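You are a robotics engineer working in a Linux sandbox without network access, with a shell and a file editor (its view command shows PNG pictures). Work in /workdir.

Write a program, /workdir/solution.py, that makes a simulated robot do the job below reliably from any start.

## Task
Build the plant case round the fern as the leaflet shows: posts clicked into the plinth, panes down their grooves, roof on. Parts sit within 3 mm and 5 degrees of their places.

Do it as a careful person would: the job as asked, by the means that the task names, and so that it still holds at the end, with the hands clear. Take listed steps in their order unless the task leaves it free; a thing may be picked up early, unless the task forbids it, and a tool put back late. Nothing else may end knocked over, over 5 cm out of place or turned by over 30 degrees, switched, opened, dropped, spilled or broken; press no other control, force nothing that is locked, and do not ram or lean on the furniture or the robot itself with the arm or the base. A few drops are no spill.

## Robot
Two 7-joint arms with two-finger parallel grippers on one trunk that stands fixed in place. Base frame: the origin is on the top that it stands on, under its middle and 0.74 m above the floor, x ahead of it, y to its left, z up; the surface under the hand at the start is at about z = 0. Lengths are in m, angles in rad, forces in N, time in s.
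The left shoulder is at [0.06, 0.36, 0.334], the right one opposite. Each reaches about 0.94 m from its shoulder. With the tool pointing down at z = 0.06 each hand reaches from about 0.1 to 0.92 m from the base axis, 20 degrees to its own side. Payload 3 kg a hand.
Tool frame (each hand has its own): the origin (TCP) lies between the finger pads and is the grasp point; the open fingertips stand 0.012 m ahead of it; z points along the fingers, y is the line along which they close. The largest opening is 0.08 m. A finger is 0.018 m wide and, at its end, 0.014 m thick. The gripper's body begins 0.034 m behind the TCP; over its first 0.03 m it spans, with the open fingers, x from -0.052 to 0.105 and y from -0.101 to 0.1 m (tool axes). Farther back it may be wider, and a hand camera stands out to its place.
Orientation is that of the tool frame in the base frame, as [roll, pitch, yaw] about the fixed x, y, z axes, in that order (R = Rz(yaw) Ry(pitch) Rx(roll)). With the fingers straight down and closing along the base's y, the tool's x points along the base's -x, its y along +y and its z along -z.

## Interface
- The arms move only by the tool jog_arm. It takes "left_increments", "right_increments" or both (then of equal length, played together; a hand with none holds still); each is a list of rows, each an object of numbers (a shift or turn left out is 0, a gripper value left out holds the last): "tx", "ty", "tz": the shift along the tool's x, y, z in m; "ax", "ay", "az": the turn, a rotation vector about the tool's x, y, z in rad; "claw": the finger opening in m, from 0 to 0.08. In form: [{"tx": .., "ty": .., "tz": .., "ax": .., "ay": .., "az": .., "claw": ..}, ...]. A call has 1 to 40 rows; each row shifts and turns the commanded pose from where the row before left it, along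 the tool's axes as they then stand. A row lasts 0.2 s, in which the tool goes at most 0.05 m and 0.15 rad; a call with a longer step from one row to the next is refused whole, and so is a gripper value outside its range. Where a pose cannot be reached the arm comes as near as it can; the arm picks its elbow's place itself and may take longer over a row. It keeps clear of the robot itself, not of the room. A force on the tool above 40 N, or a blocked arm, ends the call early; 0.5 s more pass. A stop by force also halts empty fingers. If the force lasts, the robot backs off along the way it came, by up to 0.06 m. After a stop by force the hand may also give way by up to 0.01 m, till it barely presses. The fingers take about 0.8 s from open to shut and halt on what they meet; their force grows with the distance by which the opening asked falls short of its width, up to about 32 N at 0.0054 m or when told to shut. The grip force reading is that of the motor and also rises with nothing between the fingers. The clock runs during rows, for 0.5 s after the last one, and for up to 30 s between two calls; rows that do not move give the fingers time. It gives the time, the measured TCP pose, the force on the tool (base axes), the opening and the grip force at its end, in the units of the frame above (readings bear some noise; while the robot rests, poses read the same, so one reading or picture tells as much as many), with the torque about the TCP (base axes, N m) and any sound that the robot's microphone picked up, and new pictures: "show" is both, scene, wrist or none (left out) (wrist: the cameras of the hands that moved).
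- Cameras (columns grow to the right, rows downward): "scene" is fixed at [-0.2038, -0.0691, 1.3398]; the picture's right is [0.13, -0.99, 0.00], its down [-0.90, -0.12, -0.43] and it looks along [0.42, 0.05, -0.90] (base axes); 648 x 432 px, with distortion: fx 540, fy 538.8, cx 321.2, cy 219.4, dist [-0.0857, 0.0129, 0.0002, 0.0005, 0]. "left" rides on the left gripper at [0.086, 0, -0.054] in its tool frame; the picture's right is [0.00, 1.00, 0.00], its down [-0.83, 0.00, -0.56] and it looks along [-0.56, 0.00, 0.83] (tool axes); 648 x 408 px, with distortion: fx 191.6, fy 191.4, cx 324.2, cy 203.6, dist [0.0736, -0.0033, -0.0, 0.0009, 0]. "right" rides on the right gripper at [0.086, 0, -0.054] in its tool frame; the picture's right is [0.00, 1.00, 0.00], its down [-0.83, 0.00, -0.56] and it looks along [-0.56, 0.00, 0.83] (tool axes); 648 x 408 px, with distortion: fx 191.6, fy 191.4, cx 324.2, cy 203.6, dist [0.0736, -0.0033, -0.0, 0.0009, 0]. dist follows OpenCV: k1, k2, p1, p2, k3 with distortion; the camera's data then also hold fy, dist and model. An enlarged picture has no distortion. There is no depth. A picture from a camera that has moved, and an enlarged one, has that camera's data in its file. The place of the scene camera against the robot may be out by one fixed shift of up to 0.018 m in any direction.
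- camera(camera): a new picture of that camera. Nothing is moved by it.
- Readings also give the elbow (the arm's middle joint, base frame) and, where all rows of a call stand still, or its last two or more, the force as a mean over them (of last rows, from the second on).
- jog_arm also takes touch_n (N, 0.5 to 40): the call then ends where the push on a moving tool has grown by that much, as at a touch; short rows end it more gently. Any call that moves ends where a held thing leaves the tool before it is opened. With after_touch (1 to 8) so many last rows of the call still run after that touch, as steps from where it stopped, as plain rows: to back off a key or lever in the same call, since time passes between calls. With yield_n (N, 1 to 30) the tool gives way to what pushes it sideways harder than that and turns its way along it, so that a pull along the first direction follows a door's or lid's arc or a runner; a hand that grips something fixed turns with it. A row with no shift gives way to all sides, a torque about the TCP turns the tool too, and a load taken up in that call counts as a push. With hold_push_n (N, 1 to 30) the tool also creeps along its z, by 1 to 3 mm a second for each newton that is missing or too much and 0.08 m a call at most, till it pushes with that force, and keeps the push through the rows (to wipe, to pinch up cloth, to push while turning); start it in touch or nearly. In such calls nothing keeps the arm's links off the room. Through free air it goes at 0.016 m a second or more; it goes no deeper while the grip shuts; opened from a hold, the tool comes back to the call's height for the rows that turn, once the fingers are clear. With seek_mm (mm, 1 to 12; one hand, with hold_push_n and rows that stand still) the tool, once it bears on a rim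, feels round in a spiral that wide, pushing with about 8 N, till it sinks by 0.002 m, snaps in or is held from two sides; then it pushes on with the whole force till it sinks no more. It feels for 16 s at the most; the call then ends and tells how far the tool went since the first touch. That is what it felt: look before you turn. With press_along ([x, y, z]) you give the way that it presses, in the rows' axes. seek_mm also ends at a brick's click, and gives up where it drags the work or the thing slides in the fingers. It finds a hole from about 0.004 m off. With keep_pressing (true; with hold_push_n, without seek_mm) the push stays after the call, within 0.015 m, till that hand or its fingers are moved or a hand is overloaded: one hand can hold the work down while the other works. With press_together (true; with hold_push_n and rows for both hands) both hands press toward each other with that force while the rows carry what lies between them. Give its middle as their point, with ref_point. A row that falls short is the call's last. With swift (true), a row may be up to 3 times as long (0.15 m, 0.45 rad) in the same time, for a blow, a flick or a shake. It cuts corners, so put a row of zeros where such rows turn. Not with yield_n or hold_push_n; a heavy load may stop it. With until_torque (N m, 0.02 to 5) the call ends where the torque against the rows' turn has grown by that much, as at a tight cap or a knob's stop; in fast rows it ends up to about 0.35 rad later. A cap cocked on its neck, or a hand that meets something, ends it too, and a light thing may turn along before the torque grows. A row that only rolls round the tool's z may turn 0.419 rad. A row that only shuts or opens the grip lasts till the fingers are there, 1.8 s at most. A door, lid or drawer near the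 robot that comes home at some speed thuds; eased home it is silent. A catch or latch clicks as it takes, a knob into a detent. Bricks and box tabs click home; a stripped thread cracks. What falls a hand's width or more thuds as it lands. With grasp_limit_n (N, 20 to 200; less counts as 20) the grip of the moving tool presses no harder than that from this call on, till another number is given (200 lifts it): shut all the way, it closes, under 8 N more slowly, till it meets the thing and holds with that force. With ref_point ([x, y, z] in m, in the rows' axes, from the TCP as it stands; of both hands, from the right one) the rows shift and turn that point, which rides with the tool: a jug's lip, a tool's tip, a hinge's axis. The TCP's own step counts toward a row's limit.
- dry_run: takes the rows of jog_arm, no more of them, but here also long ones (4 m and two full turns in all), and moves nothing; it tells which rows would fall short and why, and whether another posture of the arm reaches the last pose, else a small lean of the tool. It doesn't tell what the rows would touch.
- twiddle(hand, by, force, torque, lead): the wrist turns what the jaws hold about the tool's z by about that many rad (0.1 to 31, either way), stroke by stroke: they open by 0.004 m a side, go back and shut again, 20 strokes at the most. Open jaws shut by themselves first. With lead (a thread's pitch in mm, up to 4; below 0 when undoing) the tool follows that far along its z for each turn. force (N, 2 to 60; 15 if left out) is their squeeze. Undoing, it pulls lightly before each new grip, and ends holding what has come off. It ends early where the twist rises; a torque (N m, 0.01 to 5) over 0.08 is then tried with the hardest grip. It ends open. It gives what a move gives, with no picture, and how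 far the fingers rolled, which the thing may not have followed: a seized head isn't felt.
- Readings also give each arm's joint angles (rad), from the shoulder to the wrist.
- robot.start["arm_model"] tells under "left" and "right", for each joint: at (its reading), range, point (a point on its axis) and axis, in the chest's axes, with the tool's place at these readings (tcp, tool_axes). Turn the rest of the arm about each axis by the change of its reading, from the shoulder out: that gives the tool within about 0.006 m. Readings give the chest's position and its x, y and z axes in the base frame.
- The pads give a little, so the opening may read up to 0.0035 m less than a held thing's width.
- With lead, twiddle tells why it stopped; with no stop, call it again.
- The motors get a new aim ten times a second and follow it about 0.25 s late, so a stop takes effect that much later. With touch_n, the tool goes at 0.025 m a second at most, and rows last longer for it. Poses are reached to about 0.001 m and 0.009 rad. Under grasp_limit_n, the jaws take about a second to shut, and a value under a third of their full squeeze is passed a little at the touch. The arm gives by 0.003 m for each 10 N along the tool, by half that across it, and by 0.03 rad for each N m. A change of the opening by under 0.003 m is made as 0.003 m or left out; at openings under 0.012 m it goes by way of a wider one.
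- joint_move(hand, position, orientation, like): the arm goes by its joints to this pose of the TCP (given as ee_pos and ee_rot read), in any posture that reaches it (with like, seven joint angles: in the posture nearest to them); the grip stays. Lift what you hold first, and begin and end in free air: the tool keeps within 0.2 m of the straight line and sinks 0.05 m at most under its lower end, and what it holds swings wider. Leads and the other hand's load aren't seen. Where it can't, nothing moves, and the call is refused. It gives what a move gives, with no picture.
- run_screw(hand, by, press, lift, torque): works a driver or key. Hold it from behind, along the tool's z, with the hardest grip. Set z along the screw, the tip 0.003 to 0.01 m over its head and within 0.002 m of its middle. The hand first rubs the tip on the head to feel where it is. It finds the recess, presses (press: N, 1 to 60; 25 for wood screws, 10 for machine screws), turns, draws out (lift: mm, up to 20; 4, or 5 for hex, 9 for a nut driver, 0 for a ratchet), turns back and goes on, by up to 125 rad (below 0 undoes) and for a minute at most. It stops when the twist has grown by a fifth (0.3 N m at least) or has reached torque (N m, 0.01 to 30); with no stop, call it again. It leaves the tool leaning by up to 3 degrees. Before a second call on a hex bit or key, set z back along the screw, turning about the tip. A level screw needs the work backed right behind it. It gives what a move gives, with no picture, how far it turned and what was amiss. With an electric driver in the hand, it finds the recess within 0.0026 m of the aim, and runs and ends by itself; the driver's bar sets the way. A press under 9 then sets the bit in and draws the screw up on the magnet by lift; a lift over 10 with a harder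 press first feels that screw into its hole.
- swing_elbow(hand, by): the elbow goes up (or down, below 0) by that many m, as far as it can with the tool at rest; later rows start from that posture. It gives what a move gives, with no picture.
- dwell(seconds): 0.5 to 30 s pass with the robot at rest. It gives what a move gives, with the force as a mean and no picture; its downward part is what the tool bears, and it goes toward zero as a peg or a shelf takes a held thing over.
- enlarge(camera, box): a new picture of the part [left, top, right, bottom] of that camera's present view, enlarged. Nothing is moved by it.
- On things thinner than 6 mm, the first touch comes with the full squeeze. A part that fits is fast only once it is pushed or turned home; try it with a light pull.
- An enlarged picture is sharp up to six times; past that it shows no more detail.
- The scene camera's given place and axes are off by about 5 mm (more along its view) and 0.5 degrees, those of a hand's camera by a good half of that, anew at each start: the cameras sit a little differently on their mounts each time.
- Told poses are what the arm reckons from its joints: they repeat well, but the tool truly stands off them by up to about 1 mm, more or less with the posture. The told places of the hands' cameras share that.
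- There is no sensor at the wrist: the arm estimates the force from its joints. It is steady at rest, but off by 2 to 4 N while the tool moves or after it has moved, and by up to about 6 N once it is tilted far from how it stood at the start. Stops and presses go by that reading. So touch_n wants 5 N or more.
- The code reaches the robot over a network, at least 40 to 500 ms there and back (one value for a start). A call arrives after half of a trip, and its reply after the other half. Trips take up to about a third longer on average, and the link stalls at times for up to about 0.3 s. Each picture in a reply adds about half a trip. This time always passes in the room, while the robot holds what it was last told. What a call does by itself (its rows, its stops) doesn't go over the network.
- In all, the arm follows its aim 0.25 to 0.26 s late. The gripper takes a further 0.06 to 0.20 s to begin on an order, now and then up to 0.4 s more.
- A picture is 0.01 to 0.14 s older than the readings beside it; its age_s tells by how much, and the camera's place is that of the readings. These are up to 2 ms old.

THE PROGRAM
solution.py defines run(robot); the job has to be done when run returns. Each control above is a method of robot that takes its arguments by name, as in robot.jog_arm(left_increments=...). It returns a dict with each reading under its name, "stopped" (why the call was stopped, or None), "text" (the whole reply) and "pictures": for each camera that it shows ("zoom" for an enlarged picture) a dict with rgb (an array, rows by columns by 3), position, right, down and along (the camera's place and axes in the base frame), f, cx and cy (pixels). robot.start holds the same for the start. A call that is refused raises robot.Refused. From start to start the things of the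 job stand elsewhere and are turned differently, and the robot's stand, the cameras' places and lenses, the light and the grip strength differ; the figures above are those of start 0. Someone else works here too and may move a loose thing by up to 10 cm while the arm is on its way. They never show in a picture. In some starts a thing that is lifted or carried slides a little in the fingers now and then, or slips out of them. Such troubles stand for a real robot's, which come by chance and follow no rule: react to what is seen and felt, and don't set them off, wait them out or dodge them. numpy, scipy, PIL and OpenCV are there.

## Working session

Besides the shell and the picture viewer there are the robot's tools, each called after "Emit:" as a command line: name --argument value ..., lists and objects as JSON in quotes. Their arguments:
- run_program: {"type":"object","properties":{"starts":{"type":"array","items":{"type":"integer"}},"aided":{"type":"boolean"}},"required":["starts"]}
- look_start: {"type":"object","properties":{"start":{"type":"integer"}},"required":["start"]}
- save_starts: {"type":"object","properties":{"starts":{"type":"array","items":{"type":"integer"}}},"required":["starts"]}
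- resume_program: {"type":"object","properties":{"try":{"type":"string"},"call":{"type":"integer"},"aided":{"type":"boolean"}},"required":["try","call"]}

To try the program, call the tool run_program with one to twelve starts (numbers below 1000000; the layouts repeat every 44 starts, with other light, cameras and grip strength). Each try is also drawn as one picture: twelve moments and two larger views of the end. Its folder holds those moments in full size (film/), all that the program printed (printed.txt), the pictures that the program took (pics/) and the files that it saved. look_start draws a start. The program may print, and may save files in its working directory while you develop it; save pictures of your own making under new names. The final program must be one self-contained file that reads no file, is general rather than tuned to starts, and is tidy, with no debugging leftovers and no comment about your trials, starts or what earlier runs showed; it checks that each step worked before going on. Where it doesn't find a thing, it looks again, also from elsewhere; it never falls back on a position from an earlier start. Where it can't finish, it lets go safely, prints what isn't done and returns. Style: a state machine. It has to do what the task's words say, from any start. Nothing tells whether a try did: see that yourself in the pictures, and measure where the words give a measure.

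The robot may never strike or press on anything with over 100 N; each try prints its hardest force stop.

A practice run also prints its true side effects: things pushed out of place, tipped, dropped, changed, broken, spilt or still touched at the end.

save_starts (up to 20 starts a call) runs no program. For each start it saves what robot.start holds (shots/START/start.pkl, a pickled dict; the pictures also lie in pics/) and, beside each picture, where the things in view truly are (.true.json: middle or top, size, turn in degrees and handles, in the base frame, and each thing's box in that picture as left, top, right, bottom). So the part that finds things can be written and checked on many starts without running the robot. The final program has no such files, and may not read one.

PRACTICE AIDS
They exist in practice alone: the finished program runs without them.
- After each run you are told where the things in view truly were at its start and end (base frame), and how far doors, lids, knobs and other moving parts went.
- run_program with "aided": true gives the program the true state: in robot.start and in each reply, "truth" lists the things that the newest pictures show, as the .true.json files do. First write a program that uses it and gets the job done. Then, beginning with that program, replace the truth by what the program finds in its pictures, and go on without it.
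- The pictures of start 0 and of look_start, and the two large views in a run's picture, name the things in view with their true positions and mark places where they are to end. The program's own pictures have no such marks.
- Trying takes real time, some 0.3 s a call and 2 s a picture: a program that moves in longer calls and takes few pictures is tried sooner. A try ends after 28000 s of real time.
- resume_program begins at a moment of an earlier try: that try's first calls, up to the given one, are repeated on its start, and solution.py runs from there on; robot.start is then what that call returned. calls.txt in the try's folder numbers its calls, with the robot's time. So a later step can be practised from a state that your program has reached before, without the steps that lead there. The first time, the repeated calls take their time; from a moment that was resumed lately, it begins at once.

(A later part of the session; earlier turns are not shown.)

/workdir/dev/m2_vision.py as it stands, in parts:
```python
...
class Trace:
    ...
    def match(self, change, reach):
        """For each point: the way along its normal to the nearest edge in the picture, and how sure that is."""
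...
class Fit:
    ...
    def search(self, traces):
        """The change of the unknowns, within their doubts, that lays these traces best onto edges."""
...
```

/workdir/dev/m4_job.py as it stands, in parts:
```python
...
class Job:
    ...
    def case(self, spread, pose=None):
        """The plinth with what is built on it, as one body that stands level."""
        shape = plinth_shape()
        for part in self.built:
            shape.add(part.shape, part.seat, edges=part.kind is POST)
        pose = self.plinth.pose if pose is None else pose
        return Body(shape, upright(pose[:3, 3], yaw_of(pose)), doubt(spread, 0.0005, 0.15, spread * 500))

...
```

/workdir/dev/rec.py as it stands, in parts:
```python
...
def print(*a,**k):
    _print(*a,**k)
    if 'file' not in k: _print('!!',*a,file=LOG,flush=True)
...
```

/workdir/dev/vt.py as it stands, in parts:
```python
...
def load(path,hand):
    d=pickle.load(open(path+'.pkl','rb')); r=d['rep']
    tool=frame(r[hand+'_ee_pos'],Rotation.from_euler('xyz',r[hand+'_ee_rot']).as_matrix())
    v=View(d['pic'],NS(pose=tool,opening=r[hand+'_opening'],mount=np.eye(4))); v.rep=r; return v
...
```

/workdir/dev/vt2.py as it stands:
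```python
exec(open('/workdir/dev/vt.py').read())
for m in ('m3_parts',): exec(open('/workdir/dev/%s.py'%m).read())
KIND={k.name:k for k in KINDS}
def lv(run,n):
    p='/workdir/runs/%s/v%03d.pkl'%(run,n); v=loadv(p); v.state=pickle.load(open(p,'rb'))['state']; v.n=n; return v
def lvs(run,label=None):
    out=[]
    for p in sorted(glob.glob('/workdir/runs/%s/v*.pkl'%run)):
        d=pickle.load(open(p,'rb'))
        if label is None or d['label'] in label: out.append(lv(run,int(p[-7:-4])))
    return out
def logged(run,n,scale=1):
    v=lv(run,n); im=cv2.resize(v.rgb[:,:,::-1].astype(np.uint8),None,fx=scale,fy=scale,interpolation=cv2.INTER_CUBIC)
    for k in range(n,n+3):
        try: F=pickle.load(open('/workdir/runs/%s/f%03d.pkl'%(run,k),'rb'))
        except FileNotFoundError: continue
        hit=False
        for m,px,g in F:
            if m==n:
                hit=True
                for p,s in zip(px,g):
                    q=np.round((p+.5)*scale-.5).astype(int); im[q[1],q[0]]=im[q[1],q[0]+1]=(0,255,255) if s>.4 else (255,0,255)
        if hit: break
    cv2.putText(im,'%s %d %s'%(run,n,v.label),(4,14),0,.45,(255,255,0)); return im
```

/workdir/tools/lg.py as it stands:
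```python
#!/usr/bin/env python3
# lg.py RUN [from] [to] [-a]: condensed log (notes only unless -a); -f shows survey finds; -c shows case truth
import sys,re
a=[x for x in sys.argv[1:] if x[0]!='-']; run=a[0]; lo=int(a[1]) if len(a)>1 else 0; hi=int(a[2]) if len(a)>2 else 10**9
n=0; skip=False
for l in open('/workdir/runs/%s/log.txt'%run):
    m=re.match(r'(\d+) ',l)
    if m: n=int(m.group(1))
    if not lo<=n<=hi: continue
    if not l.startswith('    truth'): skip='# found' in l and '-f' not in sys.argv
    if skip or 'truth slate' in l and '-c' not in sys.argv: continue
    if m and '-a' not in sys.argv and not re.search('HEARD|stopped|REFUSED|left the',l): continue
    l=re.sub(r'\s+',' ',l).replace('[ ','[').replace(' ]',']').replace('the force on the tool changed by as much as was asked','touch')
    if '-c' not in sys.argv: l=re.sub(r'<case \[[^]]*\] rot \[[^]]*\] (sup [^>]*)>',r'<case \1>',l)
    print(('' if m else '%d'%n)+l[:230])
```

```bash
cd /workdir && cat dev/m2_vision.py
```

```text
# ---------------------------------------------------------------- shapes

class Shape:
    """What a thing looks like: straight edges, round sides, and the convex solids that hide what is behind them."""

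    def __init__(self):
        self.edges, self.rounds, self.solids = np.zeros((0, 2, 3)), [], []

    def line(self, points):
        points = np.array(points, float)
        self.edges = np.vstack([self.edges, np.stack([points[:-1], points[1:]], 1)])

    def square(self, x, y, half_x, half_y, z):
        self.line([(x + a * half_x, y + b * half_y, z) for a, b in CORNERS + CORNERS[:1]])

    def circle(self, radius, z):
        angle = np.linspace(0, 2 * np.pi, 37)
        self.line(np.c_[radius * np.cos(angle), radius * np.sin(angle), np.full(37, z)])

    def box(self, x, y, half_x, half_y, bottom, top, edges=True):
        self.solids.append((np.vstack([np.eye(3), -np.eye(3)]),
                            np.array([x + half_x, y + half_y, top, half_x - x, half_y - y, -bottom])))
        if edges:
            self.square(x, y, half_x, half_y, bottom)
            self.square(x, y, half_x, half_y, top)
            for a, b in CORNERS:
                self.line([(x + a * half_x, y + b * half_y, z) for z in (bottom, top)])

    def drum(self, bottom, low_radius, top, high_radius, edges=True):
        angle = np.arange(16) * np.pi / 8
        slope = (high_radius - low_radius) / (top - bottom)
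        self.solids.append((np.vstack([np.c_[np.cos(angle), np.sin(angle), np.full(16, -slope)], EZ, -EZ]),
                            np.r_[np.full(16, 0.98 * low_radius - slope * bottom), top, -bottom]))
        if edges:
            self.circle(low_radius, bottom)
            self.circle(high_radius, top)
            self.rod(EZ * bottom, EZ * top, low_radius, high_radius)

    def rod(self, a, b, radius_a, radius_b):
        self.rounds.append((np.array(a), np.array(b), radius_a, radius_b))

    def add(self, other, pose, edges=True):
        """Takes in another shape at a pose; without its edges it only hides."""
        for normals, offsets in other.solids:
            normals = normals @ pose[:3, :3].T
            self.solids.append((normals, offsets + normals @ pose[:3, 3]))
        if edges:
            self.edges = np.vstack([self.edges, carry(pose, other.edges)])

    def outline(self, eye):
        """All edges, with the outlines that the round sides have from there."""
        edges = [self.edges]
        for a, b, radius_a, radius_b in self.rounds:
            axis = unit(b - a)
            height = (eye - a) @ axis
            out = eye - a - height * axis
            cosine = (radius_a + (radius_b - radius_a) * height / np.linalg.norm(b - a)) / np.linalg.norm(out)
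            for side in (-1, 1) if abs(cosine) < 0.95 else ():
                radial = cosine * unit(out) + side * np.sqrt(1 - cosine ** 2) * np.cross(axis, unit(out))
                edges.append([[a + radius_a * radial, b + radius_b * radial]])
        return np.vstack(edges)

    def hides(self, eye, points):
        hidden = np.zeros(len(points), bool)
        for normals, offsets in self.solids:
            room, rate = offsets - 0.0003 - points @ normals.T, (eye - points) @ normals.T + 1e-12
            cut = room / rate
            hidden |= np.where(rate < 0, cut, 0).max(1) < np.where(rate > 0, cut, 1).min(1)
        return hidden


CORNERS = [(1, 1), (-1, 1), (-1, -1), (1, -1)]
PLINTH_HALF, PLINTH_TOP, RING_TOP = (0.0966, 0.0766), 0.022, 0.0296
SOCKET = np.array([0.08, 0.06])
POST_HEIGHT, PEG_HEIGHT, PANE_HEIGHT = 0.150, 0.015, 0.131
ROOF_HALF = (0.0937, 0.0737)


def plinth_shape():
    shape = Shape()
    shape.box(0, 0, *PLINTH_HALF, 0, PLINTH_TOP - 0.0002)
    for corner in CORNERS:
        shape.square(*SOCKET * corner, 0.0062, 0.0062, PLINTH_TOP)
    for radius in (0.0254, 0.0292):
        shape.circle(radius, RING_TOP)
    return shape


def fern_shape():
    shape = Shape()
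    shape.drum(0, 0.0238, 0.0367, 0.0261, edges=False)
    shape.circle(0.0238, 0)
    shape.rod(EZ * 0, EZ * 0.0367, 0.0238, 0.0261)
    shape.drum(0.0367, 0.0274, 0.0502, 0.0275)
    shape.circle(0.0244, 0.0502)
    shape.drum(0.058, 0.018, 0.098, 0.018, edges=False)
    return shape


def peg_shape():
    shape = Shape()
    shape.box(0, 0, 0.0055, 0.0055, 0, PEG_HEIGHT)
    return shape


def post_shape():
    """Four bars round a core, on a peg; their bevels make them look a little short and thin."""
    shape = peg_shape()
    shape.box(0, 0, 0.0045, 0.0045, PEG_HEIGHT, 0.149, edges=False)
    for a, b in CORNERS:
        shape.box(0.00585 * a, 0.00585 * b, 0.00295, 0.00295, 0.0153, 0.149)
    for quarter in range(4):
        shape.line(carry(upright((0, 0, 0.149), quarter * 90 * DEG), [(0.0045, -0.0025, 0), (0.0045, 0.0025, 0)]))
    return shape


def pane_shape(half):
    shape = Shape()
    shape.box(0, 0, half - 0.0073, 0.0039, 0.1175, 0.1301)
    for side in (-1, 1):
        shape.box(side * (half - 0.0041), 0, 0.0038, 0.0017, 0, 0.1304)
    return shape


def roof_shape():
    shape = Shape()
    shape.box(0, 0, *ROOF_HALF, 0, 0.011)
    for a, b in CORNERS:
        shape.rod((0.0857 * a, 0.0657 * b, 0.0121), (0.028 * a, 0, 0.0485), 0.002, 0.002)
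    for side in (-1, 1):
        shape.line([(x, 0.0039 * side, 0.049) for x in (-0.026, 0.026)])
    shape.drum(0.056, 0.011, 0.076, 0.011, edges=False)
    return shape


def gripper_shape(opening):
    shape = Shape()
    shape.box(0, 0, 0.023, 0.11, -0.15, -0.031, edges=False)
    for side in (-1, 1):
        shape.box(0, side * (opening / 2 + 0.007), 0.0115, 0.0085, -0.04, 0.0135, edges=False)
        shape.box(0, side * (opening / 2 + 0.014), 0.013, 0.012, -0.04, -0.006, edges=False)
        shape.box(0, side * (opening / 2 + 0.017), 0.013, 0.015, -0.04, -0.018, edges=False)
    return shape


class Body:
    """A shape at a pose: in the base frame, or in the tool's if it is held. Doubt: of the shift, then of the turn."""

    def __init__(self, shape, pose, doubt=None, held=False):
        self.shape, self.pose, self.doubt, self.held = shape, pose, doubt, held
        self.support = self.seen = 0.0


# ---------------------------------------------------------------- pictures

def nudge(change, pivot=np.zeros(3)):
    """The small motion (shift, turn) about a pivot, as a pose."""
    rotation = turn(change[3:])
    return frame(change[:3] + pivot - rotation @ pivot, rotation)


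def motion_rates(levers):
    """How points at these levers move with a small shift and turn: (points, 3, 6)."""
    return np.concatenate([np.tile(np.eye(3), (len(levers), 1, 1)),
                           np.cross(np.eye(3), levers[:, None]).transpose(0, 2, 1)], 2)


def pick_pixels(image, pixels):
    pixels = np.asarray(pixels, np.float32)
    return cv2.remap(image, pixels[..., 0], pixels[..., 1], cv2.INTER_LINEAR)


class View:
    """A picture of a hand's camera, with the tool's pose and opening at that time."""

    def __init__(self, picture, arm):
        self.rgb, self.arm = picture["rgb"].astype(np.float32), arm
        self.tool, self.gripper = arm.pose, gripper_shape(arm.opening)
        axes = np.array([picture["right"], picture["down"], picture["along"]]).T
        self.told = frame(picture["position"], turn(turn_of(axes)))
        self.focal = np.array([picture["f"], picture.get("fy") or picture["f"]])
        self.centre = np.array([picture["cx"], picture["cy"]]) - 0.5
        self.lens = np.zeros(5) if picture.get("dist") is None else np.array(picture["dist"])
        self.size = np.array(self.rgb.shape[1::-1])
        smooth = cv2.GaussianBlur(self.rgb, (0, 0), 0.9)
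        slope = cv2.Scharr(smooth, -1, 1, 0) / 32 + 1j * cv2.Scharr(smooth, -1, 0, 1) / 32
        double = (slope ** 2).mean(2)
        self.grain = 0.8 + 2.5 * np.sqrt(np.median(np.abs(double)))
        self.contrast = np.dstack([double.real, double.imag]).astype(np.float32)
        self.edginess = self.contrast / (np.abs(double) + (1.5 * self.grain) ** 2)[..., None].astype(np.float32)

    @property
    def camera(self):
        return self.told @ self.arm.mount

    def pixels(self, points):
        """Where points, given in the camera's frame, show in the picture."""
        x, y = np.moveaxis(points[..., :2] / np.maximum(points[..., 2:], 1e-3), -1, 0)
        k1, k2, p1, p2, k3 = self.lens
        square = np.minimum(x * x + y * y, 6)
        gain = 1 + square * (k1 + square * (k2 + square * k3))
        return np.stack([x * gain + 2 * p1 * x * y + p2 * (square + 2 * x * x),
                         y * gain + 2 * p2 * x * y + p1 * (square + 2 * y * y)], -1) * self.focal + self.centre

    def covers(self, pixels, margin=4):
        return ((pixels > margin) & (pixels < self.size - 1 - margin)).all(-1)


# ---------------------------------------------------------------- fitting shapes to pictures

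MOUNT_UNKNOWN = np.array([0.003] * 3 + [0.006] * 3)
MOUNT_KNOWN = np.array([0.0002] * 3 + [0.001] * 3)
STANCE_DOUBT = np.array([0.0005] * 3 + [0.001] * 3)


class Trace:
    """The visible edge points of one body in one view, and how they move with the unknowns of a fit."""

    def __init__(self, fit, view, body):
        self.view, self.body = view, body
        camera, pose = fit.camera(view), fit.placed(view, body)
        local = inverse(camera) @ pose
        edges = body.shape.outline(inverse(local)[:3, 3])
        ends = carry(local, edges)
        length = np.linalg.norm(np.diff(view.pixels(ends), axis=1)[:, 0], axis=1)
        counts = np.clip(length / 5, 1, 150).astype(int)
        edge = np.repeat(np.arange(len(edges)), counts)
        share = (np.arange(len(edge)) - np.repeat(np.cumsum(counts) - counts, counts) + 0.5) / counts[edge]
        points = ends[edge, 0] + share[:, None] * (ends[edge, 1] - ends[edge, 0])
        keep = view.covers(view.pixels(points)) & (points[:, 2] > 0.02)
        for shape, place in [(view.gripper, view.tool)] + [(b.shape, fit.placed(view, b)) for b in fit.bodies + fit.others]:
            back = inverse(place) @ camera
            keep[keep] = ~shape.hides(back[:3, 3], carry(back, points[keep]))
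        points, edge = points[keep], edge[keep]
        self.pixels = view.pixels(points)
        lens = np.stack([view.pixels(points + 1e-5 * axis) - self.pixels for axis in np.eye(3)], 2) / 1e-5
        along = (lens @ unit(ends[edge, 1] - ends[edge, 0])[..., None])[..., 0]
        self.normals = unit(along[:, ::-1] * [1, -1] + 1e-9)
        self.double = np.c_[self.normals[:, 0] ** 2 - self.normals[:, 1] ** 2, 2 * self.normals.prod(1)]
        self.scale = np.linalg.norm((self.normals[:, None] @ lens)[:, 0], axis=1)
        self.sigma = np.hypot(0.4, 0.00022 * self.scale)
        shown = np.bincount(edge, minlength=len(edges))[edge]
        self.weight = np.minimum(length / counts, 5)[edge] / 30 / np.sqrt(np.maximum(1, shown / 6))
        self.rates = np.zeros((len(points), 2, fit.state.size))
        self.rates[..., :6] = -lens @ motion_rates(points)
        parent = view.tool if body.held else np.eye(4)
        moved = [(fit.slot[body], parent, fit.pivot(body))]
        for slot, axes, pivot in moved + ([] if body.held else [(fit.slot[view], parent, view.tool[:3, 3])]):
            to_camera = inverse(camera) @ axes
            levers = carry(inverse(to_camera), points) - pivot
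            self.rates[..., 6 * slot:6 * slot + 6] = lens @ to_camera[:3, :3] @ motion_rates(levers)

    def scores(self, changes, blur):
        """How well the edges lie on the picture's after each of the changes."""
        some = slice(None, None, 1 + len(self.pixels) // 250)
        image = cv2.GaussianBlur(self.view.edginess, (0, 0), float(np.clip(blur * np.median(self.scale), 0.5, 12)))
        pixels = self.pixels[some] + np.moveaxis(self.rates[some] @ changes.T, 2, 0)
        return (pick_pixels(image, pixels) * self.double[some]).sum(2) @ self.weight[some] * some.step

    def match(self, change, reach):
        """For each point: the way along its normal to the nearest edge in the picture, and how sure that is."""
        steps = np.linspace(-1, 1, 25)[None] * (reach * self.sigma[:, None] + 0.8)
        start = self.pixels + self.rates @ change
        spots = start[:, None] + steps[..., None] * self.normals[:, None]
        power = (pick_pixels(self.view.contrast, spots) * self.double[:, None]).sum(2)
        strength = np.sqrt(np.maximum(power, 0))
        before, middle, after = strength[:, :-2], strength[:, 1:-1], strength[:, 2:]
        sure = middle ** 2 / (middle ** 2 + (1.5 * self.view.grain) ** 2) * ((middle > before) & (middle >= after))
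        best = np.argmax(sure * np.sqrt(middle) * np.exp(-2.5 * np.linspace(-1, 1, 25)[1:-1] ** 2), 1)
        rows = np.arange(len(best))
        a, b, c = before[rows, best], middle[rows, best], after[rows, best]
        fine = np.clip(0.5 * (a - c) / np.minimum(a - 2 * b + c, -1e-6), -0.5, 0.5) * (steps[:, 1] - steps[:, 0])
        return steps[rows, best + 1] + fine + ((start - self.pixels) * self.normals).sum(1), sure[rows, best]


class Fit:
    """Lays bodies onto the edges in views of one hand. The camera's mount and the arm's true stance give a little."""

    def __init__(self, views, bodies, others=(), mount_doubt=MOUNT_KNOWN):
        self.views, self.bodies, self.others = views, list(bodies), list(others)
        self.slot, doubts = {}, [mount_doubt]
        for k, view in enumerate(views):
            if k == 0 or gap(view.tool, views[k - 1].tool)[0] > 0.03:
                doubts.append(STANCE_DOUBT)
            self.slot[view] = len(doubts) - 1
        for body in self.bodies:
            self.slot[body] = len(doubts)
            doubts.append(np.maximum(body.doubt, 1e-6))
        self.doubt = np.concatenate(doubts)
        self.state = np.zeros(len(self.doubt))
        self.random = np.random.default_rng(0)

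    def part(self, key):
        return self.state.reshape(-1, 6)[self.slot[key]] if key in self.slot else np.zeros(6)

    @property
    def mount_change(self):
        return nudge(self.state[:6])

    def camera(self, view):
        return view.camera @ self.mount_change

    def pivot(self, body):
        middle = np.zeros(3) if body.held else carry(body.pose, body.shape.edges.mean((0, 1)))
        return middle + self.part(body)[:3]

    def own(self, body):
        return nudge(self.part(body), self.pivot(body) - self.part(body)[:3]) @ body.pose

    def placed(self, view, body):
        """The body's pose in the base frame, as the arm reckons it in this view."""
        return (view.tool if body.held else nudge(self.part(view), view.tool[:3, 3])) @ self.own(body)

    def traces(self):
        traces = [Trace(self, view, body) for view in self.views for body in self.bodies]
        return [trace for trace in traces if len(trace.pixels) > 3]

    def search(self, traces):
        """The change of the unknowns, within their doubts, that lays these traces best onto edges."""
        spread = np.median(np.concatenate([np.linalg.norm(t.rates * self.doubt, axis=(1, 2)) / t.scale for t in traces]))
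        best = np.zeros((1, len(self.doubt)))
        for width, keep in ((1.2, 24), (0.3, 8), (0.1, 1)):
            draws = self.random.normal(size=(2400 // len(best), len(best), len(self.doubt))) * width
            draws[0] = 0
            draws = (best + draws).reshape(-1, len(self.doubt))
            score = sum(trace.scores(draws * self.doubt, spread * width / 7) for trace in traces)
            best = draws[np.argsort(-score * np.exp(-0.002 * (draws ** 2).sum(1)))[:keep]]
        return best[0] * self.doubt

    def solve(self, traces, matches, change):
        """Robust least squares for the change of the unknowns."""
        rates = np.vstack([(t.normals[:, None] @ t.rates)[:, 0] / t.sigma[:, None] for t in traces]) * self.doubt
        wanted = np.concatenate([way / t.sigma for t, (way, _) in zip(traces, matches)])
        weight = np.concatenate([t.weight * sure for t, (_, sure) in zip(traces, matches)])
        miss = np.zeros(len(wanted)) if change is None else wanted
        for _ in range(6):
            weighted = rates.T * (weight / (1 + miss ** 2 / 2))
            normal = weighted @ rates + np.eye(len(self.doubt))
            step = np.linalg.solve(normal, weighted @ wanted - self.state / self.doubt)
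            miss = wanted - rates @ step
        self.state += step * self.doubt

    def run(self):
        """Moves the bodies to where the last view shows them, and notes how much of their edges was found."""
        traces = self.traces()
        if traces:
            groups = {}
            for trace in traces:
                groups.setdefault((trace.body, self.slot[trace.view]), []).append(trace)
            changes = {key: self.search(group) for key, group in groups.items()}
            self.solve(traces, [t.match(changes[t.body, self.slot[t.view]], 4) for t in traces], None)
        still = np.zeros(len(self.state))
        for reach in (5, 3.5, 3):
            traces = self.traces()
            if traces:
                self.solve(traces, [trace.match(still, reach) for trace in traces], still)
        traces = self.traces()
        poses = [self.own(body) if body.held else self.placed(self.views[-1], body) for body in self.bodies]
        for body, pose in zip(self.bodies, poses):
            found = body.seen = 0.0
            for trace in traces:
                if trace.body is body:
                    way, sure = trace.match(still, 3)
                    found += trace.weight @ (sure * np.exp(-(way / trace.sigma) ** 2 / 4))
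                    body.seen += trace.weight.sum()
            body.pose, body.support = pose, found / max(body.seen, 1.0)
        self.last = traces
        return self
```

```bash
cd /workdir && cat tools/ov.py | head -30; python3 tools/ov.py 032_start39 305 312 315 316
```

```text
#!/usr/bin/env python3
# ov.py RUN n n ... (or RUN:n) -> view/m1.png with logged fit overlay
exec(open('/workdir/dev/vt2.py').read())
run=None; ims=[]
for a in sys.argv[1:]:
    if '_' in a: run=a
    else: ims.append(logged(run,int(a)))
show(ims,2)
```

View /workdir/view/m1.png

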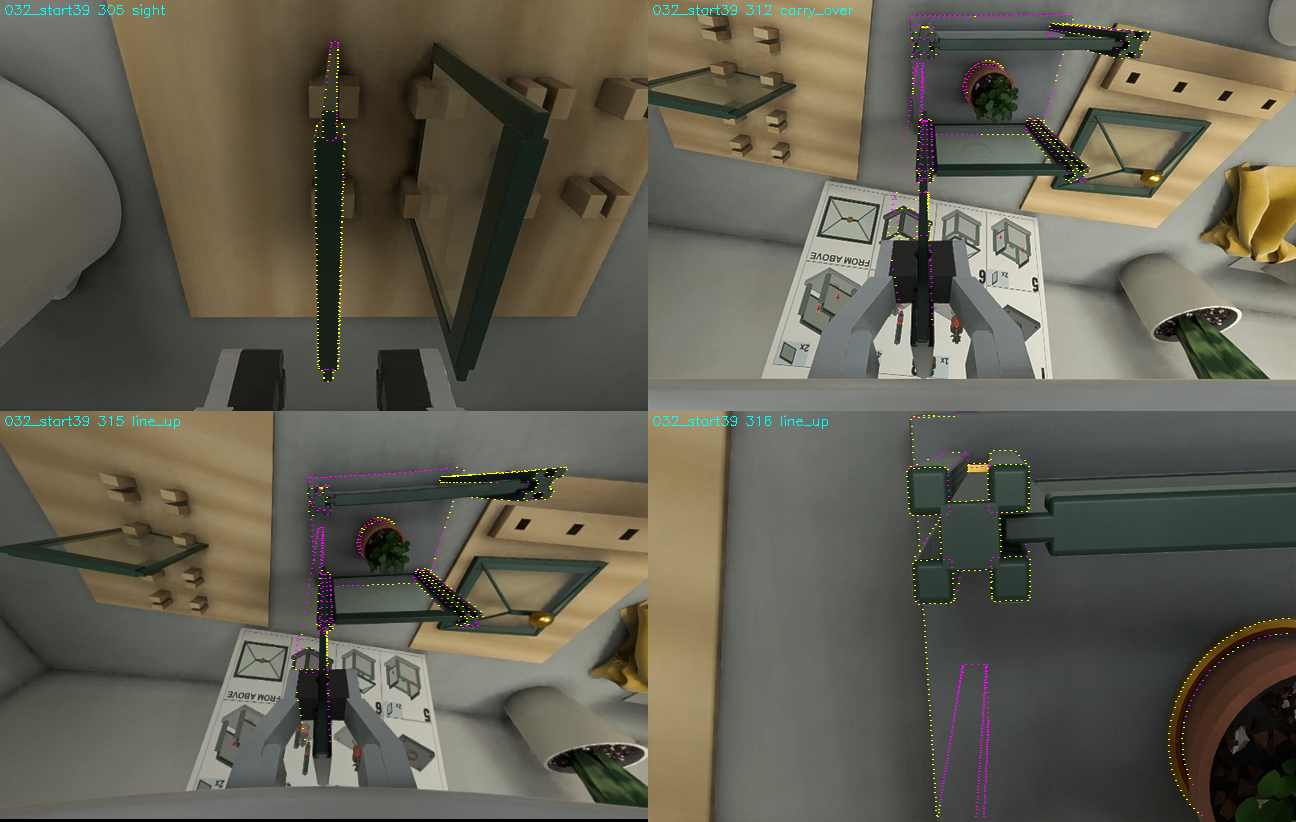

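```bash
cd /workdir && cat > /tmp/a.py <<'E'
import pickle
for n in (305,312,315):
    d=pickle.load(open('/workdir/runs/032_start39/v%03d.pkl'%n,'rb'))
    print(n,[(t['name'],t['centre'],t['yaw'],t['tilt']) for t in d['rep']['truth'] if 'pane' in t['name'] or 'board' in t['name'] or 'plinth' in t['name']])
E
python3 /tmp/a.py; python3 tools/lg.py 032_start39 | cut -c1-200 | tail -30; cat tools/held.py
```

```text
305 [('slate plinth', [0.264, -0.016, 0.015], 103.0, 0), ('long pane', [0.322, -0.002, 0.088], -76.0, 0), ('short pane', [0.273, -0.325, 0.075], -90.0, 1), ('short pane', [0.328, -0.325, 0.075], -90.0, 1), ('long pane', [0.205, -0.03, 0.088], -77.0, 0), ('right case parts board', [0.32, -0.325, 0.019], -90.0, 0)]
312 [('slate plinth', [0.264, -0.016, 0.015], 103.0, 0), ('long pane', [0.322, -0.002, 0.088], -76.0, 0), ('short pane', [0.321, -0.084, 0.257], 13.0, 11), ('short pane', [0.328, -0.325, 0.075], -90.0, 1), ('long pane', [0.205, -0.03, 0.088], -77.0, 0), ('right case parts board', [0.32, -0.325, 0.019], -90.0, 0)]
315 [('slate plinth', [0.264, -0.016, 0.015], 103.0, 0), ('long pane', [0.322, -0.002, 0.088], -76.0, 0), ('short pane', [0.332, -0.083, 0.227], 11.0, 11), ('short pane', [0.328, -0.325, 0.075], -90.0, 1), ('long pane', [0.205, -0.03, 0.088], -77.0, 0), ('right case parts board', [0.32, -0.325, 0.019], -90.0, 0)]
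1620 truth short pane [0.217, -0.109, 0.253] yaw -166.0 tilt 26 mine-true [64.5 14.9 -25.9] yaw -166.6 tilt 0.1 
1621 # entered 0.0098 
1622 # in mouth <short pane held [55.7 2.1 92.1] rot [-178.62 -31.46 179.81] sup 0.18/29> 
1622 truth short pane [0.218, -0.109, 0.239] yaw -166.0 tilt 26 mine-true [76.2 18. -23.6] yaw -166.5 tilt 19.8 
1628 # both <case sup 0.52/58> <short pane held [9.7 1.4 105.6] rot [-179.84 -5.45 -177.89] sup 0.41/30> 
1628 truth short pane [0.211, -0.109, 0.288] yaw -166.0 tilt 46 mine-true [46.6 10. -44.3] yaw -169.0 tilt 26.3 
1632 # both <case sup 0.52/118> <short pane held [13.8 0.4 104.] rot [179.81 -8.64 -178.48] sup 0.20/31> 
1632 truth short pane [0.212, -0.11, 0.255] yaw -165.0 tilt 20 mine-true [61.3 15.8 -16.5] yaw -166.4 tilt 3.4 
1636 # both <case sup 0.51/117> <short pane held [12.1 -0.1 104.4] rot [179.62 -8.19 -178.75] sup 0.23/30> 
1636 truth short pane [0.214, -0.111, 0.258] yaw -165.0 tilt 23 mine-true [58.9 15.2 -20.3] yaw -166.8 tilt 0.5 
1639 # hover <short pane held [12.1 -0.1 104.4] rot [179.62 -8.19 -178.75] sup 0.23/30> [-0.1932 0.0324 -0.6936] 
1639 truth short pane [0.223, -0.108, 0.247] yaw -166.0 tilt 23 mine-true [59.1 15.2 -20.2] yaw -166.7 tilt 0.1 
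1640 # entered 0.0105 
1641 # in mouth <short pane held [45.8 -0.6 96.9] rot [179.73 -26.1 179.53] sup 0.23/30> 
1641 truth short pane [0.223, -0.108, 0.233] yaw -166.0 tilt 23 mine-true [73.2 18.8 -20.5] yaw -164.9 tilt 17.9 
1647 # both <case sup 0.60/76> <short pane held [44.6 -0.2 98.3] rot [178.95 -24.55 -178.46] sup 0.30/33> 
1647 truth short pane [0.212, -0.108, 0.28] yaw -168.0 tilt 40 mine-true [63.1 12.8 -42.9] yaw -168.9 tilt 1.6 
1651 # both <case sup 0.53/79> <short pane held [15.6 1.3 105.] rot [-179.85 -9.48 -177.96] sup 0.46/30> 
1651 truth short pane [0.21, -0.111, 0.279] yaw -166.0 tilt 39 mine-true [52.6 12.7 -37.7] yaw -167.7 tilt 15.0 
1655 # both <case sup 0.51/117> <short pane held [14.5 0.4 105.2] rot [179.8 -9.37 -178.48] sup 0.23/30> 
1655 truth short pane [0.214, -0.111, 0.259] yaw -165.0 tilt 24 mine-true [59.4 15.9 -21.6] yaw -166.4 tilt 0.3 
1659 # hover <short pane held [14.5 0.4 105.2] rot [179.8 -9.37 -178.48] sup 0.23/30> [-0.078 -0.0798 -0.5937] 
1659 truth short pane [0.223, -0.111, 0.249] yaw -165.0 tilt 24 mine-true [59.7 15.5 -22.3] yaw -166.9 tilt 0.3 
1660 # entered 0.0100 
1661 # in mouth <short pane held [44.7 -1. 97.1] rot [179.51 -25.46 179.51] sup 0.23/30> 
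1661 truth short pane [0.223, -0.11, 0.235] yaw -165.0 tilt 24 mine-true [71.9 19. -21.2] yaw -165.0 tilt 16.1 
1663!! back_out: the short pane does not go in 
1663!! not done: short pane, short pane, roof 
1668 give_up jog left t 2045.1 [0.2728, -0.3231, 0.1129] [3.098, 0.442, 1.547] F [-1.9, -2.4, 0.0] o 0.0041 {'touch_n': 5, 'e': '0.7 -0.4 8.7'} stopped in row 9 (left hand): touch 
1672!! t 2051.9 calls 1672 cpu 356 MB 398 
#!/usr/bin/env python3
# held.py RUNGLOB: per carried part: true middle minus nominal (part axes, mm), true tilt; and my errors at the hover
exec(open('/workdir/dev/vt2.py').read())
import re,os
NM={'fern':'potted button fern','post':'corner post','roof':'hipped roof','long pane':'long pane','short pane':'short pane'}
for run in sorted(glob.glob('/workdir/runs/'+sys.argv[1])):
    out=[]; prev=None
    for p in sorted(glob.glob(run+'/v*.pkl')):
        d=pickle.load(open(p,'rb'))
        if d['label']=='carry_over' and d['state']['part']:
            n,pose,held=d['state']['part']; r=d['rep']; h=d['hand']; k=KIND[n]
            tool=frame(r[h+'_ee_pos'],Rotation.from_euler('xyz',r[h+'_ee_rot']).as_matrix()); c=carry(tool@pose,[0,0,k.size[2]/2])
            T=[t for t in r.get('truth',[]) if t['name']==NM[n]]
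            if T:
                t=min(T,key=lambda t:np.linalg.norm(t['centre']-c)); X=unit(tool[:3,0]*[1,1,0]); e=(t['centre']-c)@np.array([X,np.cross(UP,X),UP]).T*1000
                tilt=180-lean_of(inverse(pose))/DEG
                out.append('%s%s%s(%.0f) %s/%d%s'%(n[:2],h[0].upper(),p[-7:-4],tilt,','.join('%.0f'%x for x in e),t['tilt'],' <<<' if np.abs(e).max()>2.6 or t['tilt']>2 else ''))
    print(run[14:],len(out),' | '.join(o for o in out if '<<<' in o or '-v' in sys.argv))
```

```bash
cd /workdir && cat > tools/sup.py <<'E'
#!/usr/bin/env python3
# sup.py GLOB : supports of held parts in 'both' traces, by kind and state, split by true error
import sys,glob,re,numpy as np,collections
D=collections.defaultdict(list)
for run in sorted(glob.glob('/workdir/runs/'+sys.argv[1])):
    try: L=open(run+'/log.txt').read().split('\n')
    except: continue
    st=None
    for i,l in enumerate(L):
        m=re.match(r'(\d+) (\w+)',l)
        if m: st=m.group(2); n=m.group(1)
        m=re.search(r'# both <case.*sup ([\d.]+)/\d+> <([a-z ]+) held.*sup ([\d.]+)/(\d+)',l)
        if m:
            t=[x for x in L[i+1:i+3] if 'truth' in x and 'plinth' not in x]
            e=np.linalg.norm([float(v) for v in re.search(r'mine-true \[(.*?)\]',t[0]).group(1).split()]) if t else 0
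            D[m.group(2),st,e>4].append((float(m.group(3)),run[14:]+':'+n,round(e)))
for k in sorted(D):
    v=sorted(D[k]); s=[x[0] for x in v]
    print(k,len(v),np.percentile(s,[0,2,10,50,90,100]).round(2),v[:3] if not k[2] else v[-3:])
E
python3 tools/sup.py '0[23][2-9]_*'
```

```text
('fern', 'carry_over', np.False_) 58 [0.   0.   0.01 0.32 0.53 0.69] [(0.0, '024_start43:56', 1), (0.0, '025_start9:43', 1), (0.0, '028_start27:44', 1)]
('fern', 'line_up', np.False_) 55 [0.   0.   0.   0.21 0.5  0.7 ] [(0.0, '024_start43:58', 1), (0.0, '025_start9:46', 1), (0.0, '028_start27:47', 2)]
('long pane', 'carry_over', np.False_) 59 [0.41 0.44 0.5  0.54 0.59 0.65] [(0.41, '022_start37:207', 1), (0.44, '022_start37:178', 1), (0.44, '024_start20:208', 0)]
('long pane', 'carry_over', np.True_) 3 [0.4  0.41 0.43 0.54 0.56 0.57] [(0.4, '024_start4:175', 20), (0.54, '025_start9:197', 4), (0.57, '025_start14:221', 4)]
('long pane', 'line_up', np.False_) 81 [0.48 0.52 0.58 0.62 0.68 0.73] [(0.48, '022_start37:182', 1), (0.51, '022_start37:211', 1), (0.52, '022_start37:215', 3)]
('long pane', 'line_up', np.True_) 8 [0.47 0.47 0.47 0.48 0.53 0.54] [(0.49, '024_start4:213', 27), (0.52, '024_start4:217', 22), (0.54, '024_start4:221', 17)]
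('post', 'carry_over', np.False_) 147 [0.29 0.33 0.41 0.49 0.58 0.63] [(0.29, '025_start9:143', 2), (0.3, '032_start12:92', 1), (0.32, '025_start24:91', 2)]
('post', 'carry_over', np.True_) 20 [0.23 0.23 0.24 0.38 0.53 0.6 ] [(0.53, '024_start7:82', 7), (0.54, '024_start28:61', 8), (0.6, '024_start1:131', 4)]
('post', 'line_up', np.False_) 223 [0.21 0.33 0.39 0.52 0.59 0.66] [(0.21, '025_start24:117', 1), (0.22, '025_start24:121', 1), (0.27, '032_start39:179', 2)]
('post', 'line_up', np.True_) 153 [0.16 0.2  0.24 0.28 0.52 0.61] [(0.6, '025_start0:331', 4), (0.61, '025_start0:317', 4), (0.61, '025_start0:426', 4)]
('roof', 'carry_over', np.False_) 31 [0.56 0.56 0.58 0.63 0.68 0.71] [(0.56, '024_start3:301', 1), (0.56, '025_start11:294', 0), (0.57, '024_start3:289', 1)]
('roof', 'line_up', np.False_) 30 [0.54 0.55 0.56 0.61 0.65 0.66] [(0.54, '025_start11:297', 1), (0.55, '024_start3:303', 1), (0.56, '032_start17:384', 1)]
('short pane', 'carry_over', np.False_) 58 [0.39 0.41 0.48 0.55 0.62 0.69] [(0.39, '032_start35:303', 1), (0.4, '025_start11:241', 1), (0.44, '024_start3:234', 2)]
('short pane', 'carry_over', np.True_) 12 [0.24 0.25 0.28 0.34 0.58 0.64] [(0.48, '024_start43:245', 4), (0.59, '032_start30:303', 4), (0.64, '024_start6:249', 4)]
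('short pane', 'line_up', np.False_) 84 [0.41 0.48 0.55 0.6  0.67 0.71] [(0.41, '024_start43:253', 3), (0.48, '024_start43:261', 1), (0.48, '032_start35:274', 0)]
('short pane', 'line_up', np.True_) 182 [0.16 0.18 0.2  0.28 0.42 0.5 ] [(0.49, '032_start39:1343', 59), (0.49, '032_start39:623', 61), (0.5, '032_start39:1474', 66)]
```

```bash
cd /workdir && python3 tools/held.py '02[0458]_*' | cut -c1-330 | awk 'NF>2'; python3 tools/held.py '032_*' | cut -c1-330| awk 'NF>2'; grep -l "left the tool" runs/*/log.txt | while read f; do echo $f $(grep "left the tool" $f | cut -d' ' -f1,2 | tr '\n' ';'); done
```

```text
024_start2 12 poR087(0) 0,1,-20/0 <<<
024_start3 11 poR065(0) -2,-0,-20/0 <<<
024_start4 10 loL175(0) 20,0,-6/23 <<<
025_start0 15 poL072(20) 0,-1,-24/0 <<< | poL073(52) 15,5,10/28 <<< | poL087(48) 15,0,9/30 <<< | poL197(54) 9,-0,6/22 <<< | poL211(47) 14,-0,5/27 <<< | poL331(55) 12,-0,10/26 <<< | poL158(45) -2,-0,0/4 <<< | poL275(48) -0,-0,3/5 <<< | poL395(49) 0,-0,3/7 <<< | poL524(50) 3,0,7/11 <<< | poL643(49) 11,-0,9/21 <<< | poL765(52) 10,-
025_start24 10 shL249(0) 0,0,-4/0 <<<
025_start7 11 feR080(65) 1,-0,1/3 <<<
028_start18 2 feR044(65) 3,-0,1/0 <<<
028_start27 6 poL314(48) 1,-0,1/4 <<< | poL440(48) 0,-1,2/3 <<< | poL546(46) 1,-1,2/5 <<<
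032_start12 11 loR203(0) 19,0,-5/21 <<<
032_start17 11 poR176(40) 3,-0,-1/0 <<< | shL321(0) -0,1,-5/0 <<<
032_start30 11 poR220(40) 3,1,-25/0 <<<
032_start38 11 poR095(20) 0,1,-27/1 <<<
032_start39 16 shL074(19) -41,-1,-7/5 <<< | shL233(9) -78,-1,26/25 <<< | shL374(19) -68,0,32/34 <<< | shL527(31) -65,0,50/46 <<< | shL312(0) -40,-1,-11/11 <<< | shL450(11) -49,-0,-4/1 <<< | shL606(1) -58,-1,7/10 <<< | shL754(3) -54,-1,3/8 <<< | shL916(8) -47,-0,-3/3 <<<
runs/020_start24/log.txt 85 carry_over;
runs/024_start0/log.txt 93 survey;
runs/024_start2/log.txt 214 recover;
runs/025_start0/log.txt 92 carry_over;
runs/025_start2/log.txt 118 carry_over;
runs/028_start17/log.txt 111 take;
runs/028_start23/log.txt 44 carry_over;174 take;
runs/029_start18/log.txt 42 take;
runs/029_start23/log.txt 152 take;
runs/029_start27/log.txt 43 carry_over;
runs/032_start30/log.txt 99 carry_over;363 carry_over;
runs/032_start39/log.txt 97 take;
```

```bash
cd /workdir && python3 tools/lg.py 032_start30 358 385 -a | cut -c1-230; python3 tools/lg.py 032_start12 200 232 -a | cut -c1-200 | grep -v enlarge
```

```text
358 sight camera {'camera': 'left'} 
358 # sight <roof [459.1 285.8 9.6] rot [0.01 0.01 -81.58] sup 0.67/0> 
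358 truth hipped roof [0.459, 0.286, 0.047] yaw 98.0 tilt 0 mine-true [0.1 -0.2 0.6] yaw -81.6 tilt 0.0 
359 sight jog left t 722.6 [0.4591, 0.2858, 0.1447] [3.14, 0.002, -2.993] F [-0.2, 0.1, 0.9] o 0.0499 {'touch_n': 10, 'e': '0.0 0.0 0.1'} 
360 take jog left t 726.3 [0.4587, 0.286, 0.0741] [3.138, 0.0, -2.995] F [0.8, -0.4, 0.8] o 0.0499 {'touch_n': 8, 'e': '-0.4 0.2 -0.5'} 
361 take jog left t 727.9 [0.4586, 0.2861, 0.0742] [3.14, 0.002, -2.995] F [1.0, -0.5, 0.9] o 0.0221 {'e': '-0.5 0.3 -0.4'} 
362 take jog left t 729.5 [0.4585, 0.2857, 0.1241] [3.14, 0.0, -2.995] F [0.8, 0.4, -1.7] o 0.0221 {'e': '-0.6 -0.1 -0.5'} 
363 carry_over joi left t 734.3 [0.3458, 0.2508, 0.2703] [-3.142, 0.0, -2.993] F [0.9, 1.2, -0.2] o 0.0 {'e': '-0.1 -0.1 -0.1'} stopped (left hand): the held thing left the tool HEARD thud 
363!! carry_over: the left arm was stopped on its way 
364 recover jog left t 735.9 [0.3459, 0.2508, 0.2702] [-3.142, 0.0, -2.993] F [0.9, 1.1, -0.2] o 0.0494 {'e': '0.1 0.0 -0.1'} 
365 recover jog left t 739.7 [0.345, 0.2509, 0.34] [-3.14, 0.0, -2.994] F [0.3, 1.1, -0.3] o 0.0494 {'touch_n': 12, 'e': '-0.8 0.1 -0.1'} 
366 survey joi left t 741.4 [0.3121, 0.3102, 0.3331] [-3.135, -0.383, -3.142] F [-1.1, 0.8, 0.3] o 0.0494 {'e': '0.5 -0.2 0.5'} 
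367 survey camera {'camera': 'left'} 
367!! survey: the left arm has no free posture for this 
368 recover jog left t 743.0 [0.3118, 0.3101, 0.3326] [-3.138, -0.384, -3.14] F [-0.6, 1.2, 1.2] o 0.0494 {'e': '0.2 -0.3 0.0'} 
369 recover jog left t 744.2 [0.3118, 0.3101, 0.3396] [-3.138, -0.382, -3.14] F [-0.3, 0.8, -0.9] o 0.0494 {'touch_n': 12, 'e': '0.2 -0.3 -0.4'} 
370 survey joi left t 745.6 [0.355, 0.3333, 0.3484] [-3.136, -0.384, -3.14] F [-0.4, 0.6, 0.7] o 0.0494 {'e': '0.4 0.1 0.2'} 
371 survey camera {'camera': 'left'} 
372 survey joi left t 748.0 [0.378, 0.2247, 0.4871] [3.018, -0.188, 2.843] F [1.1, 0.7, 0.3] o 0.0494 {'e': '-0.3 -0.7 0.1'} 
373 survey joi left t 749.8 [0.4276, 0.2905, 0.3579] [3.135, -0.665, 2.799] F [-0.6, 1.0, 0.5] o 0.0494 {'e': '0.3 -0.6 -0.4'} 
374 survey camera {'camera': 'left'} 
375 survey joi left t 752.4 [0.3408, 0.0818, 0.3384] [3.142, -0.264, 3.138] F [-0.7, 0.8, 0.8] o 0.0494 {'e': '-0.1 0.0 -0.0'} 
376 survey camera {'camera': 'left'} 
377 survey joi left t 754.8 [0.2219, 0.222, 0.3405] [-3.14, -0.782, -3.14] F [0.6, 2.0, 0.3] o 0.0494 {'e': '-0.0 -0.3 0.4'} 
378 survey camera {'camera': 'left'} 
379 survey joi left t 757.2 [0.3756, 0.2572, 0.5302] [-3.042, -0.068, 3.093] F [-0.6, 1.6, -0.8] o 0.0494 {'e': '0.2 -0.2 -0.3'} 
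380 survey joi left t 759.2 [0.3923, 0.3605, 0.7926] [-3.14, 0.641, -3.14] F [0.9, -0.7, -0.3] o 0.0494 {'e': '-0.1 0.4 0.1'} 
381 survey joi right t 761.7 [0.3368, -0.2855, 0.3481] [-3.139, -0.382, -3.14] F [-1.2, -0.6, 1.9] o 0.024 {'e': '0.7 0.8 0.1'} 
382 survey camera {'camera': 'right'} 
383 survey joi right t 765.0 [0.4366, -0.2546, 0.3537] [3.136, -0.66, -3.134] F [-1.6, 0.6, 1.2] o 0.024 {'e': '-0.5 -0.7 0.1'} 
384 survey camera {'camera': 'right'} 
385 survey joi right t 767.4 [0.336, -0.0646, 0.3444] [-3.14, -0.264, -3.142] F [-1.0, -0.7, 0.9] o 0.024 {'e': '-0.2 -0.1 0.4'} 
200 take jog right t 320.0 [0.4314, -0.2945, 0.116] [-3.117, 0.005, -1.571] F [3.0, -0.2, -2.5] o 0.004 {'e': '-0.1 0.1 0.4'} 
201 take jog right t 321.6 [0.431, -0.2947, 0.1662] [-3.119, 0.005, -1.571] F [-0.2, -0.7, -2.8] o 0.004 {'e': '-0.5 -0.1 0.6'} 
202 carry_over joi right t 324.2 [0.3529, -0.0177, 0.3093] [-3.141, -0.005, 0.358] F [-0.5, -1.4, -2.0] o 0.004 {'e': '-0.4 0.4 -0.1'} 
203 carry_over camera {'camera': 'right'} 
203 # both <case sup 0.40/42> <long pane held [21. 0.2 107.5] rot [-179.7 -20.8 179.52] sup 0.54/19> 
203 truth long pane [0.352, -0.018, 0.263] yaw 21.0 tilt 21 mine-true [-1. -0.5 0.] yaw -159.0 tilt 21.1 
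204 line_up jog right t 326.6 [0.3439, -0.0214, 0.3074] [-3.136, 0.368, 0.362] F [-0.8, 0.6, -2.2] o 0.004 {'touch_n': 12, 'e': '0.3 -0.1 -0.5'} 
205 line_up jog right t 329.1 [0.3435, -0.0215, 0.2797] [-3.137, 0.366, 0.363] F [-0.8, 1.1, -0.6] o 0.004 {'touch_n': 10, 'e': '-0.4 -0.1 -0.1'} 
206 line_up camera {'camera': 'right'} 
207 # both <case sup 0.54/84> <long pane held [20.6 0. 106.8] rot [-179.82 -19.85 179.59] sup 0.58/34> 
207 truth long pane [0.327, -0.028, 0.237] yaw 21.0 tilt 1 mine-true [-0.1 0.4 1.1] yaw -158.9 tilt 1.1 
208 line_up jog right t 331.3 [0.3425, -0.0218, 0.2801] [-3.14, 0.346, 0.353] F [-0.1, 0.7, -1.9] o 0.004 {'touch_n': 12, 'e': '0.4 0.6 0.0'} 
209 line_up jog right t 332.1 [0.3425, -0.022, 0.2799] [-3.14, 0.346, 0.353] F [0.0, 0.8, -1.9] o 0.004 {'touch_n': 10, 'e': '0.1 0.6 0.1'} 
210 line_up camera {'camera': 'right'} 
211 # both <case sup 0.54/86> <long pane held [20.3 0.1 106.4] rot [-179.82 -19.25 179.68] sup 0.60/35> 
211 truth long pane [0.326, -0.028, 0.237] yaw 20.0 tilt 0 mine-true [1.2 0.4 1.4] yaw -159.5 tilt 0.6 
212 enter jog right t 334.4 [0.3489, -0.0196, 0.2797] [-3.141, 0.331, 0.359] F [-2.0, 0.2, -1.4] o 0.004 {'touch_n': 12, 'e': '-0.4 -0.2 -0.4'} 
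213 enter jog right t 335.8 [0.3491, -0.0194, 0.2688] [3.14, 0.331, 0.359] F [-1.7, -0.1, -1.0] o 0.004 {'touch_n': 10, 'e': '-0.2 0.2 0.3'} 
213 # hover <long pane held [20.3 0.1 106.4] rot [-179.82 -19.25 179.68] sup 0.60/35> [-0.1459 -0.0006 0.3179] 
213 truth long pane [0.334, -0.026, 0.225] yaw 21.0 tilt 1 mine-true [0.4 1. 2.1] yaw -159.1 tilt 0.3 
214 enter jog right t 337.9 [0.349, -0.0198, 0.2537] [3.14, 0.331, 0.359] F [-1.7, -0.2, -1.6] o 0.004 {'touch_n': 6, 'e': '-0.3 -0.2 -0.5'} 
214 # entered 0.0108 
215 # in mouth <long pane held [22.8 0.1 106.3] rot [-179.71 -20.06 179.28] sup 0.60/35> 
215 truth long pane [0.333, -0.026, 0.21] yaw 21.0 tilt 1 mine-true [2.7 1.1 1.3] yaw -158.7 tilt 1.1 
216 lower jog right t 344.0 [0.3507, -0.0187, 0.1364] [-3.142, 0.337, 0.359] F [5.1, 1.6, 0.1] o 0.004 {'touch_n': 12, 'e': '1.4 0.9 0.8'} 
217 lower jog right t 345.8 [0.3509, -0.019, 0.1309] [3.142, 0.337, 0.356] F [3.9, 0.6, 0.3] o 0.004 {'touch_n': 7, 'e': '1.6 0.6 5.6'} stopped in row 6 (right hand): touch 
217 # lowered 0.0008 
218 release jog right t 346.8 [0.349, -0.02, 0.1309] [3.142, 0.337, 0.356] F [0.3, -0.7, -0.6] o 0.0239 {'e': '-0.3 -0.4 0.0'} 
219 release jog right t 348.1 [0.3489, -0.0192, 0.2004] [-3.14, 0.335, 0.356] F [-0.4, 0.3, -0.3] o 0.0239 {'e': '-0.4 0.4 -0.5'} 
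221 # check <case sup 0.52/155> <long pane [333.9 -24.7 22.7] rot [0.04 0.27 -159.25] sup 0.61/23> [0.7 -0.9 0.2] rot [-0.05 0.12 -0.11] 
221 truth long pane [0.335, -0.025, 0.088] yaw 21.0 tilt 0 mine-true [-1.4 0.2 0.2] yaw -159.2 tilt 0.3 
221 # plan short pane left 2.9421 [0. 0. 107.] rot [180. 0. 180.] 
222 approach jog left t 351.4 [0.3925, 0.3602, 0.7928] [-3.138, 0.641, -3.138] F [-0.8, 0.7, -1.1] o 0.0239 {'e': '0.0 0.2 0.2'} 
223 approach joi right t 354.1 [0.5048, -0.1486, 0.5031] [-2.988, 0.052, -1.361] F [-0.5, -0.9, -1.2] o 0.0239 {'e': '0.5 -0.1 -0.0'} 
224 approach joi right t 356.7 [0.3923, -0.36, 0.7932] [-3.14, 0.642, 3.142] F [2.1, 0.3, -2.0] o 0.0239 {'e': '-0.2 -0.0 0.7'} 
225 approach joi left t 359.4 [0.5649, 0.0281, 0.5284] [2.881, 0.224, 2.361] F [1.8, 3.2, -3.5] o 0.0239 {'e': '0.1 1.4 -0.0'} 
226 approach joi left t 362.0 [0.3221, -0.2742, 0.187] [3.131, 0.003, 1.573] F [-2.1, 2.1, -1.1] o 0.0239 {'e': '0.5 -0.0 0.8'} 
227 sight jog left t 365.5 [0.2714, -0.2742, 0.2051] [3.131, 0.002, 1.573] F [0.1, 1.6, -1.6] o 0.0239 {'touch_n': 12, 'e': '0.0 0.1 -0.6'} 
229 sight jog left t 366.6 [0.3215, -0.2744, 0.1856] [3.133, 0.002, 1.571] F [-1.3, 1.2, -1.0] o 0.0239 {'e': '-0.1 -0.2 -0.6'} 
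230 # sight <short pane [325.6 -274.3 9.8] rot [1.7 -0.04 -90.02] sup 0.57/0> 
230 truth short pane [0.323, -0.275, 0.075] yaw -90.0 tilt 1 mine-true [0.6 0.7 0.3] yaw -90.0 tilt 1.7 
231 sight jog left t 367.8 [0.3231, -0.2742, 0.1865] [3.112, 0.0, 1.572] F [-0.4, 2.0, -2.0] o 0.0239 {'touch_n': 10, 'e': '0.7 0.0 -0.3'} 
232 take jog left t 371.2 [0.3225, -0.2745, 0.117] [3.11, 0.0, 1.572] F [-0.4, 0.9, -1.0] o 0.0239 {'touch_n': 8, 'e': '0.1 -0.3 0.2'} 
```

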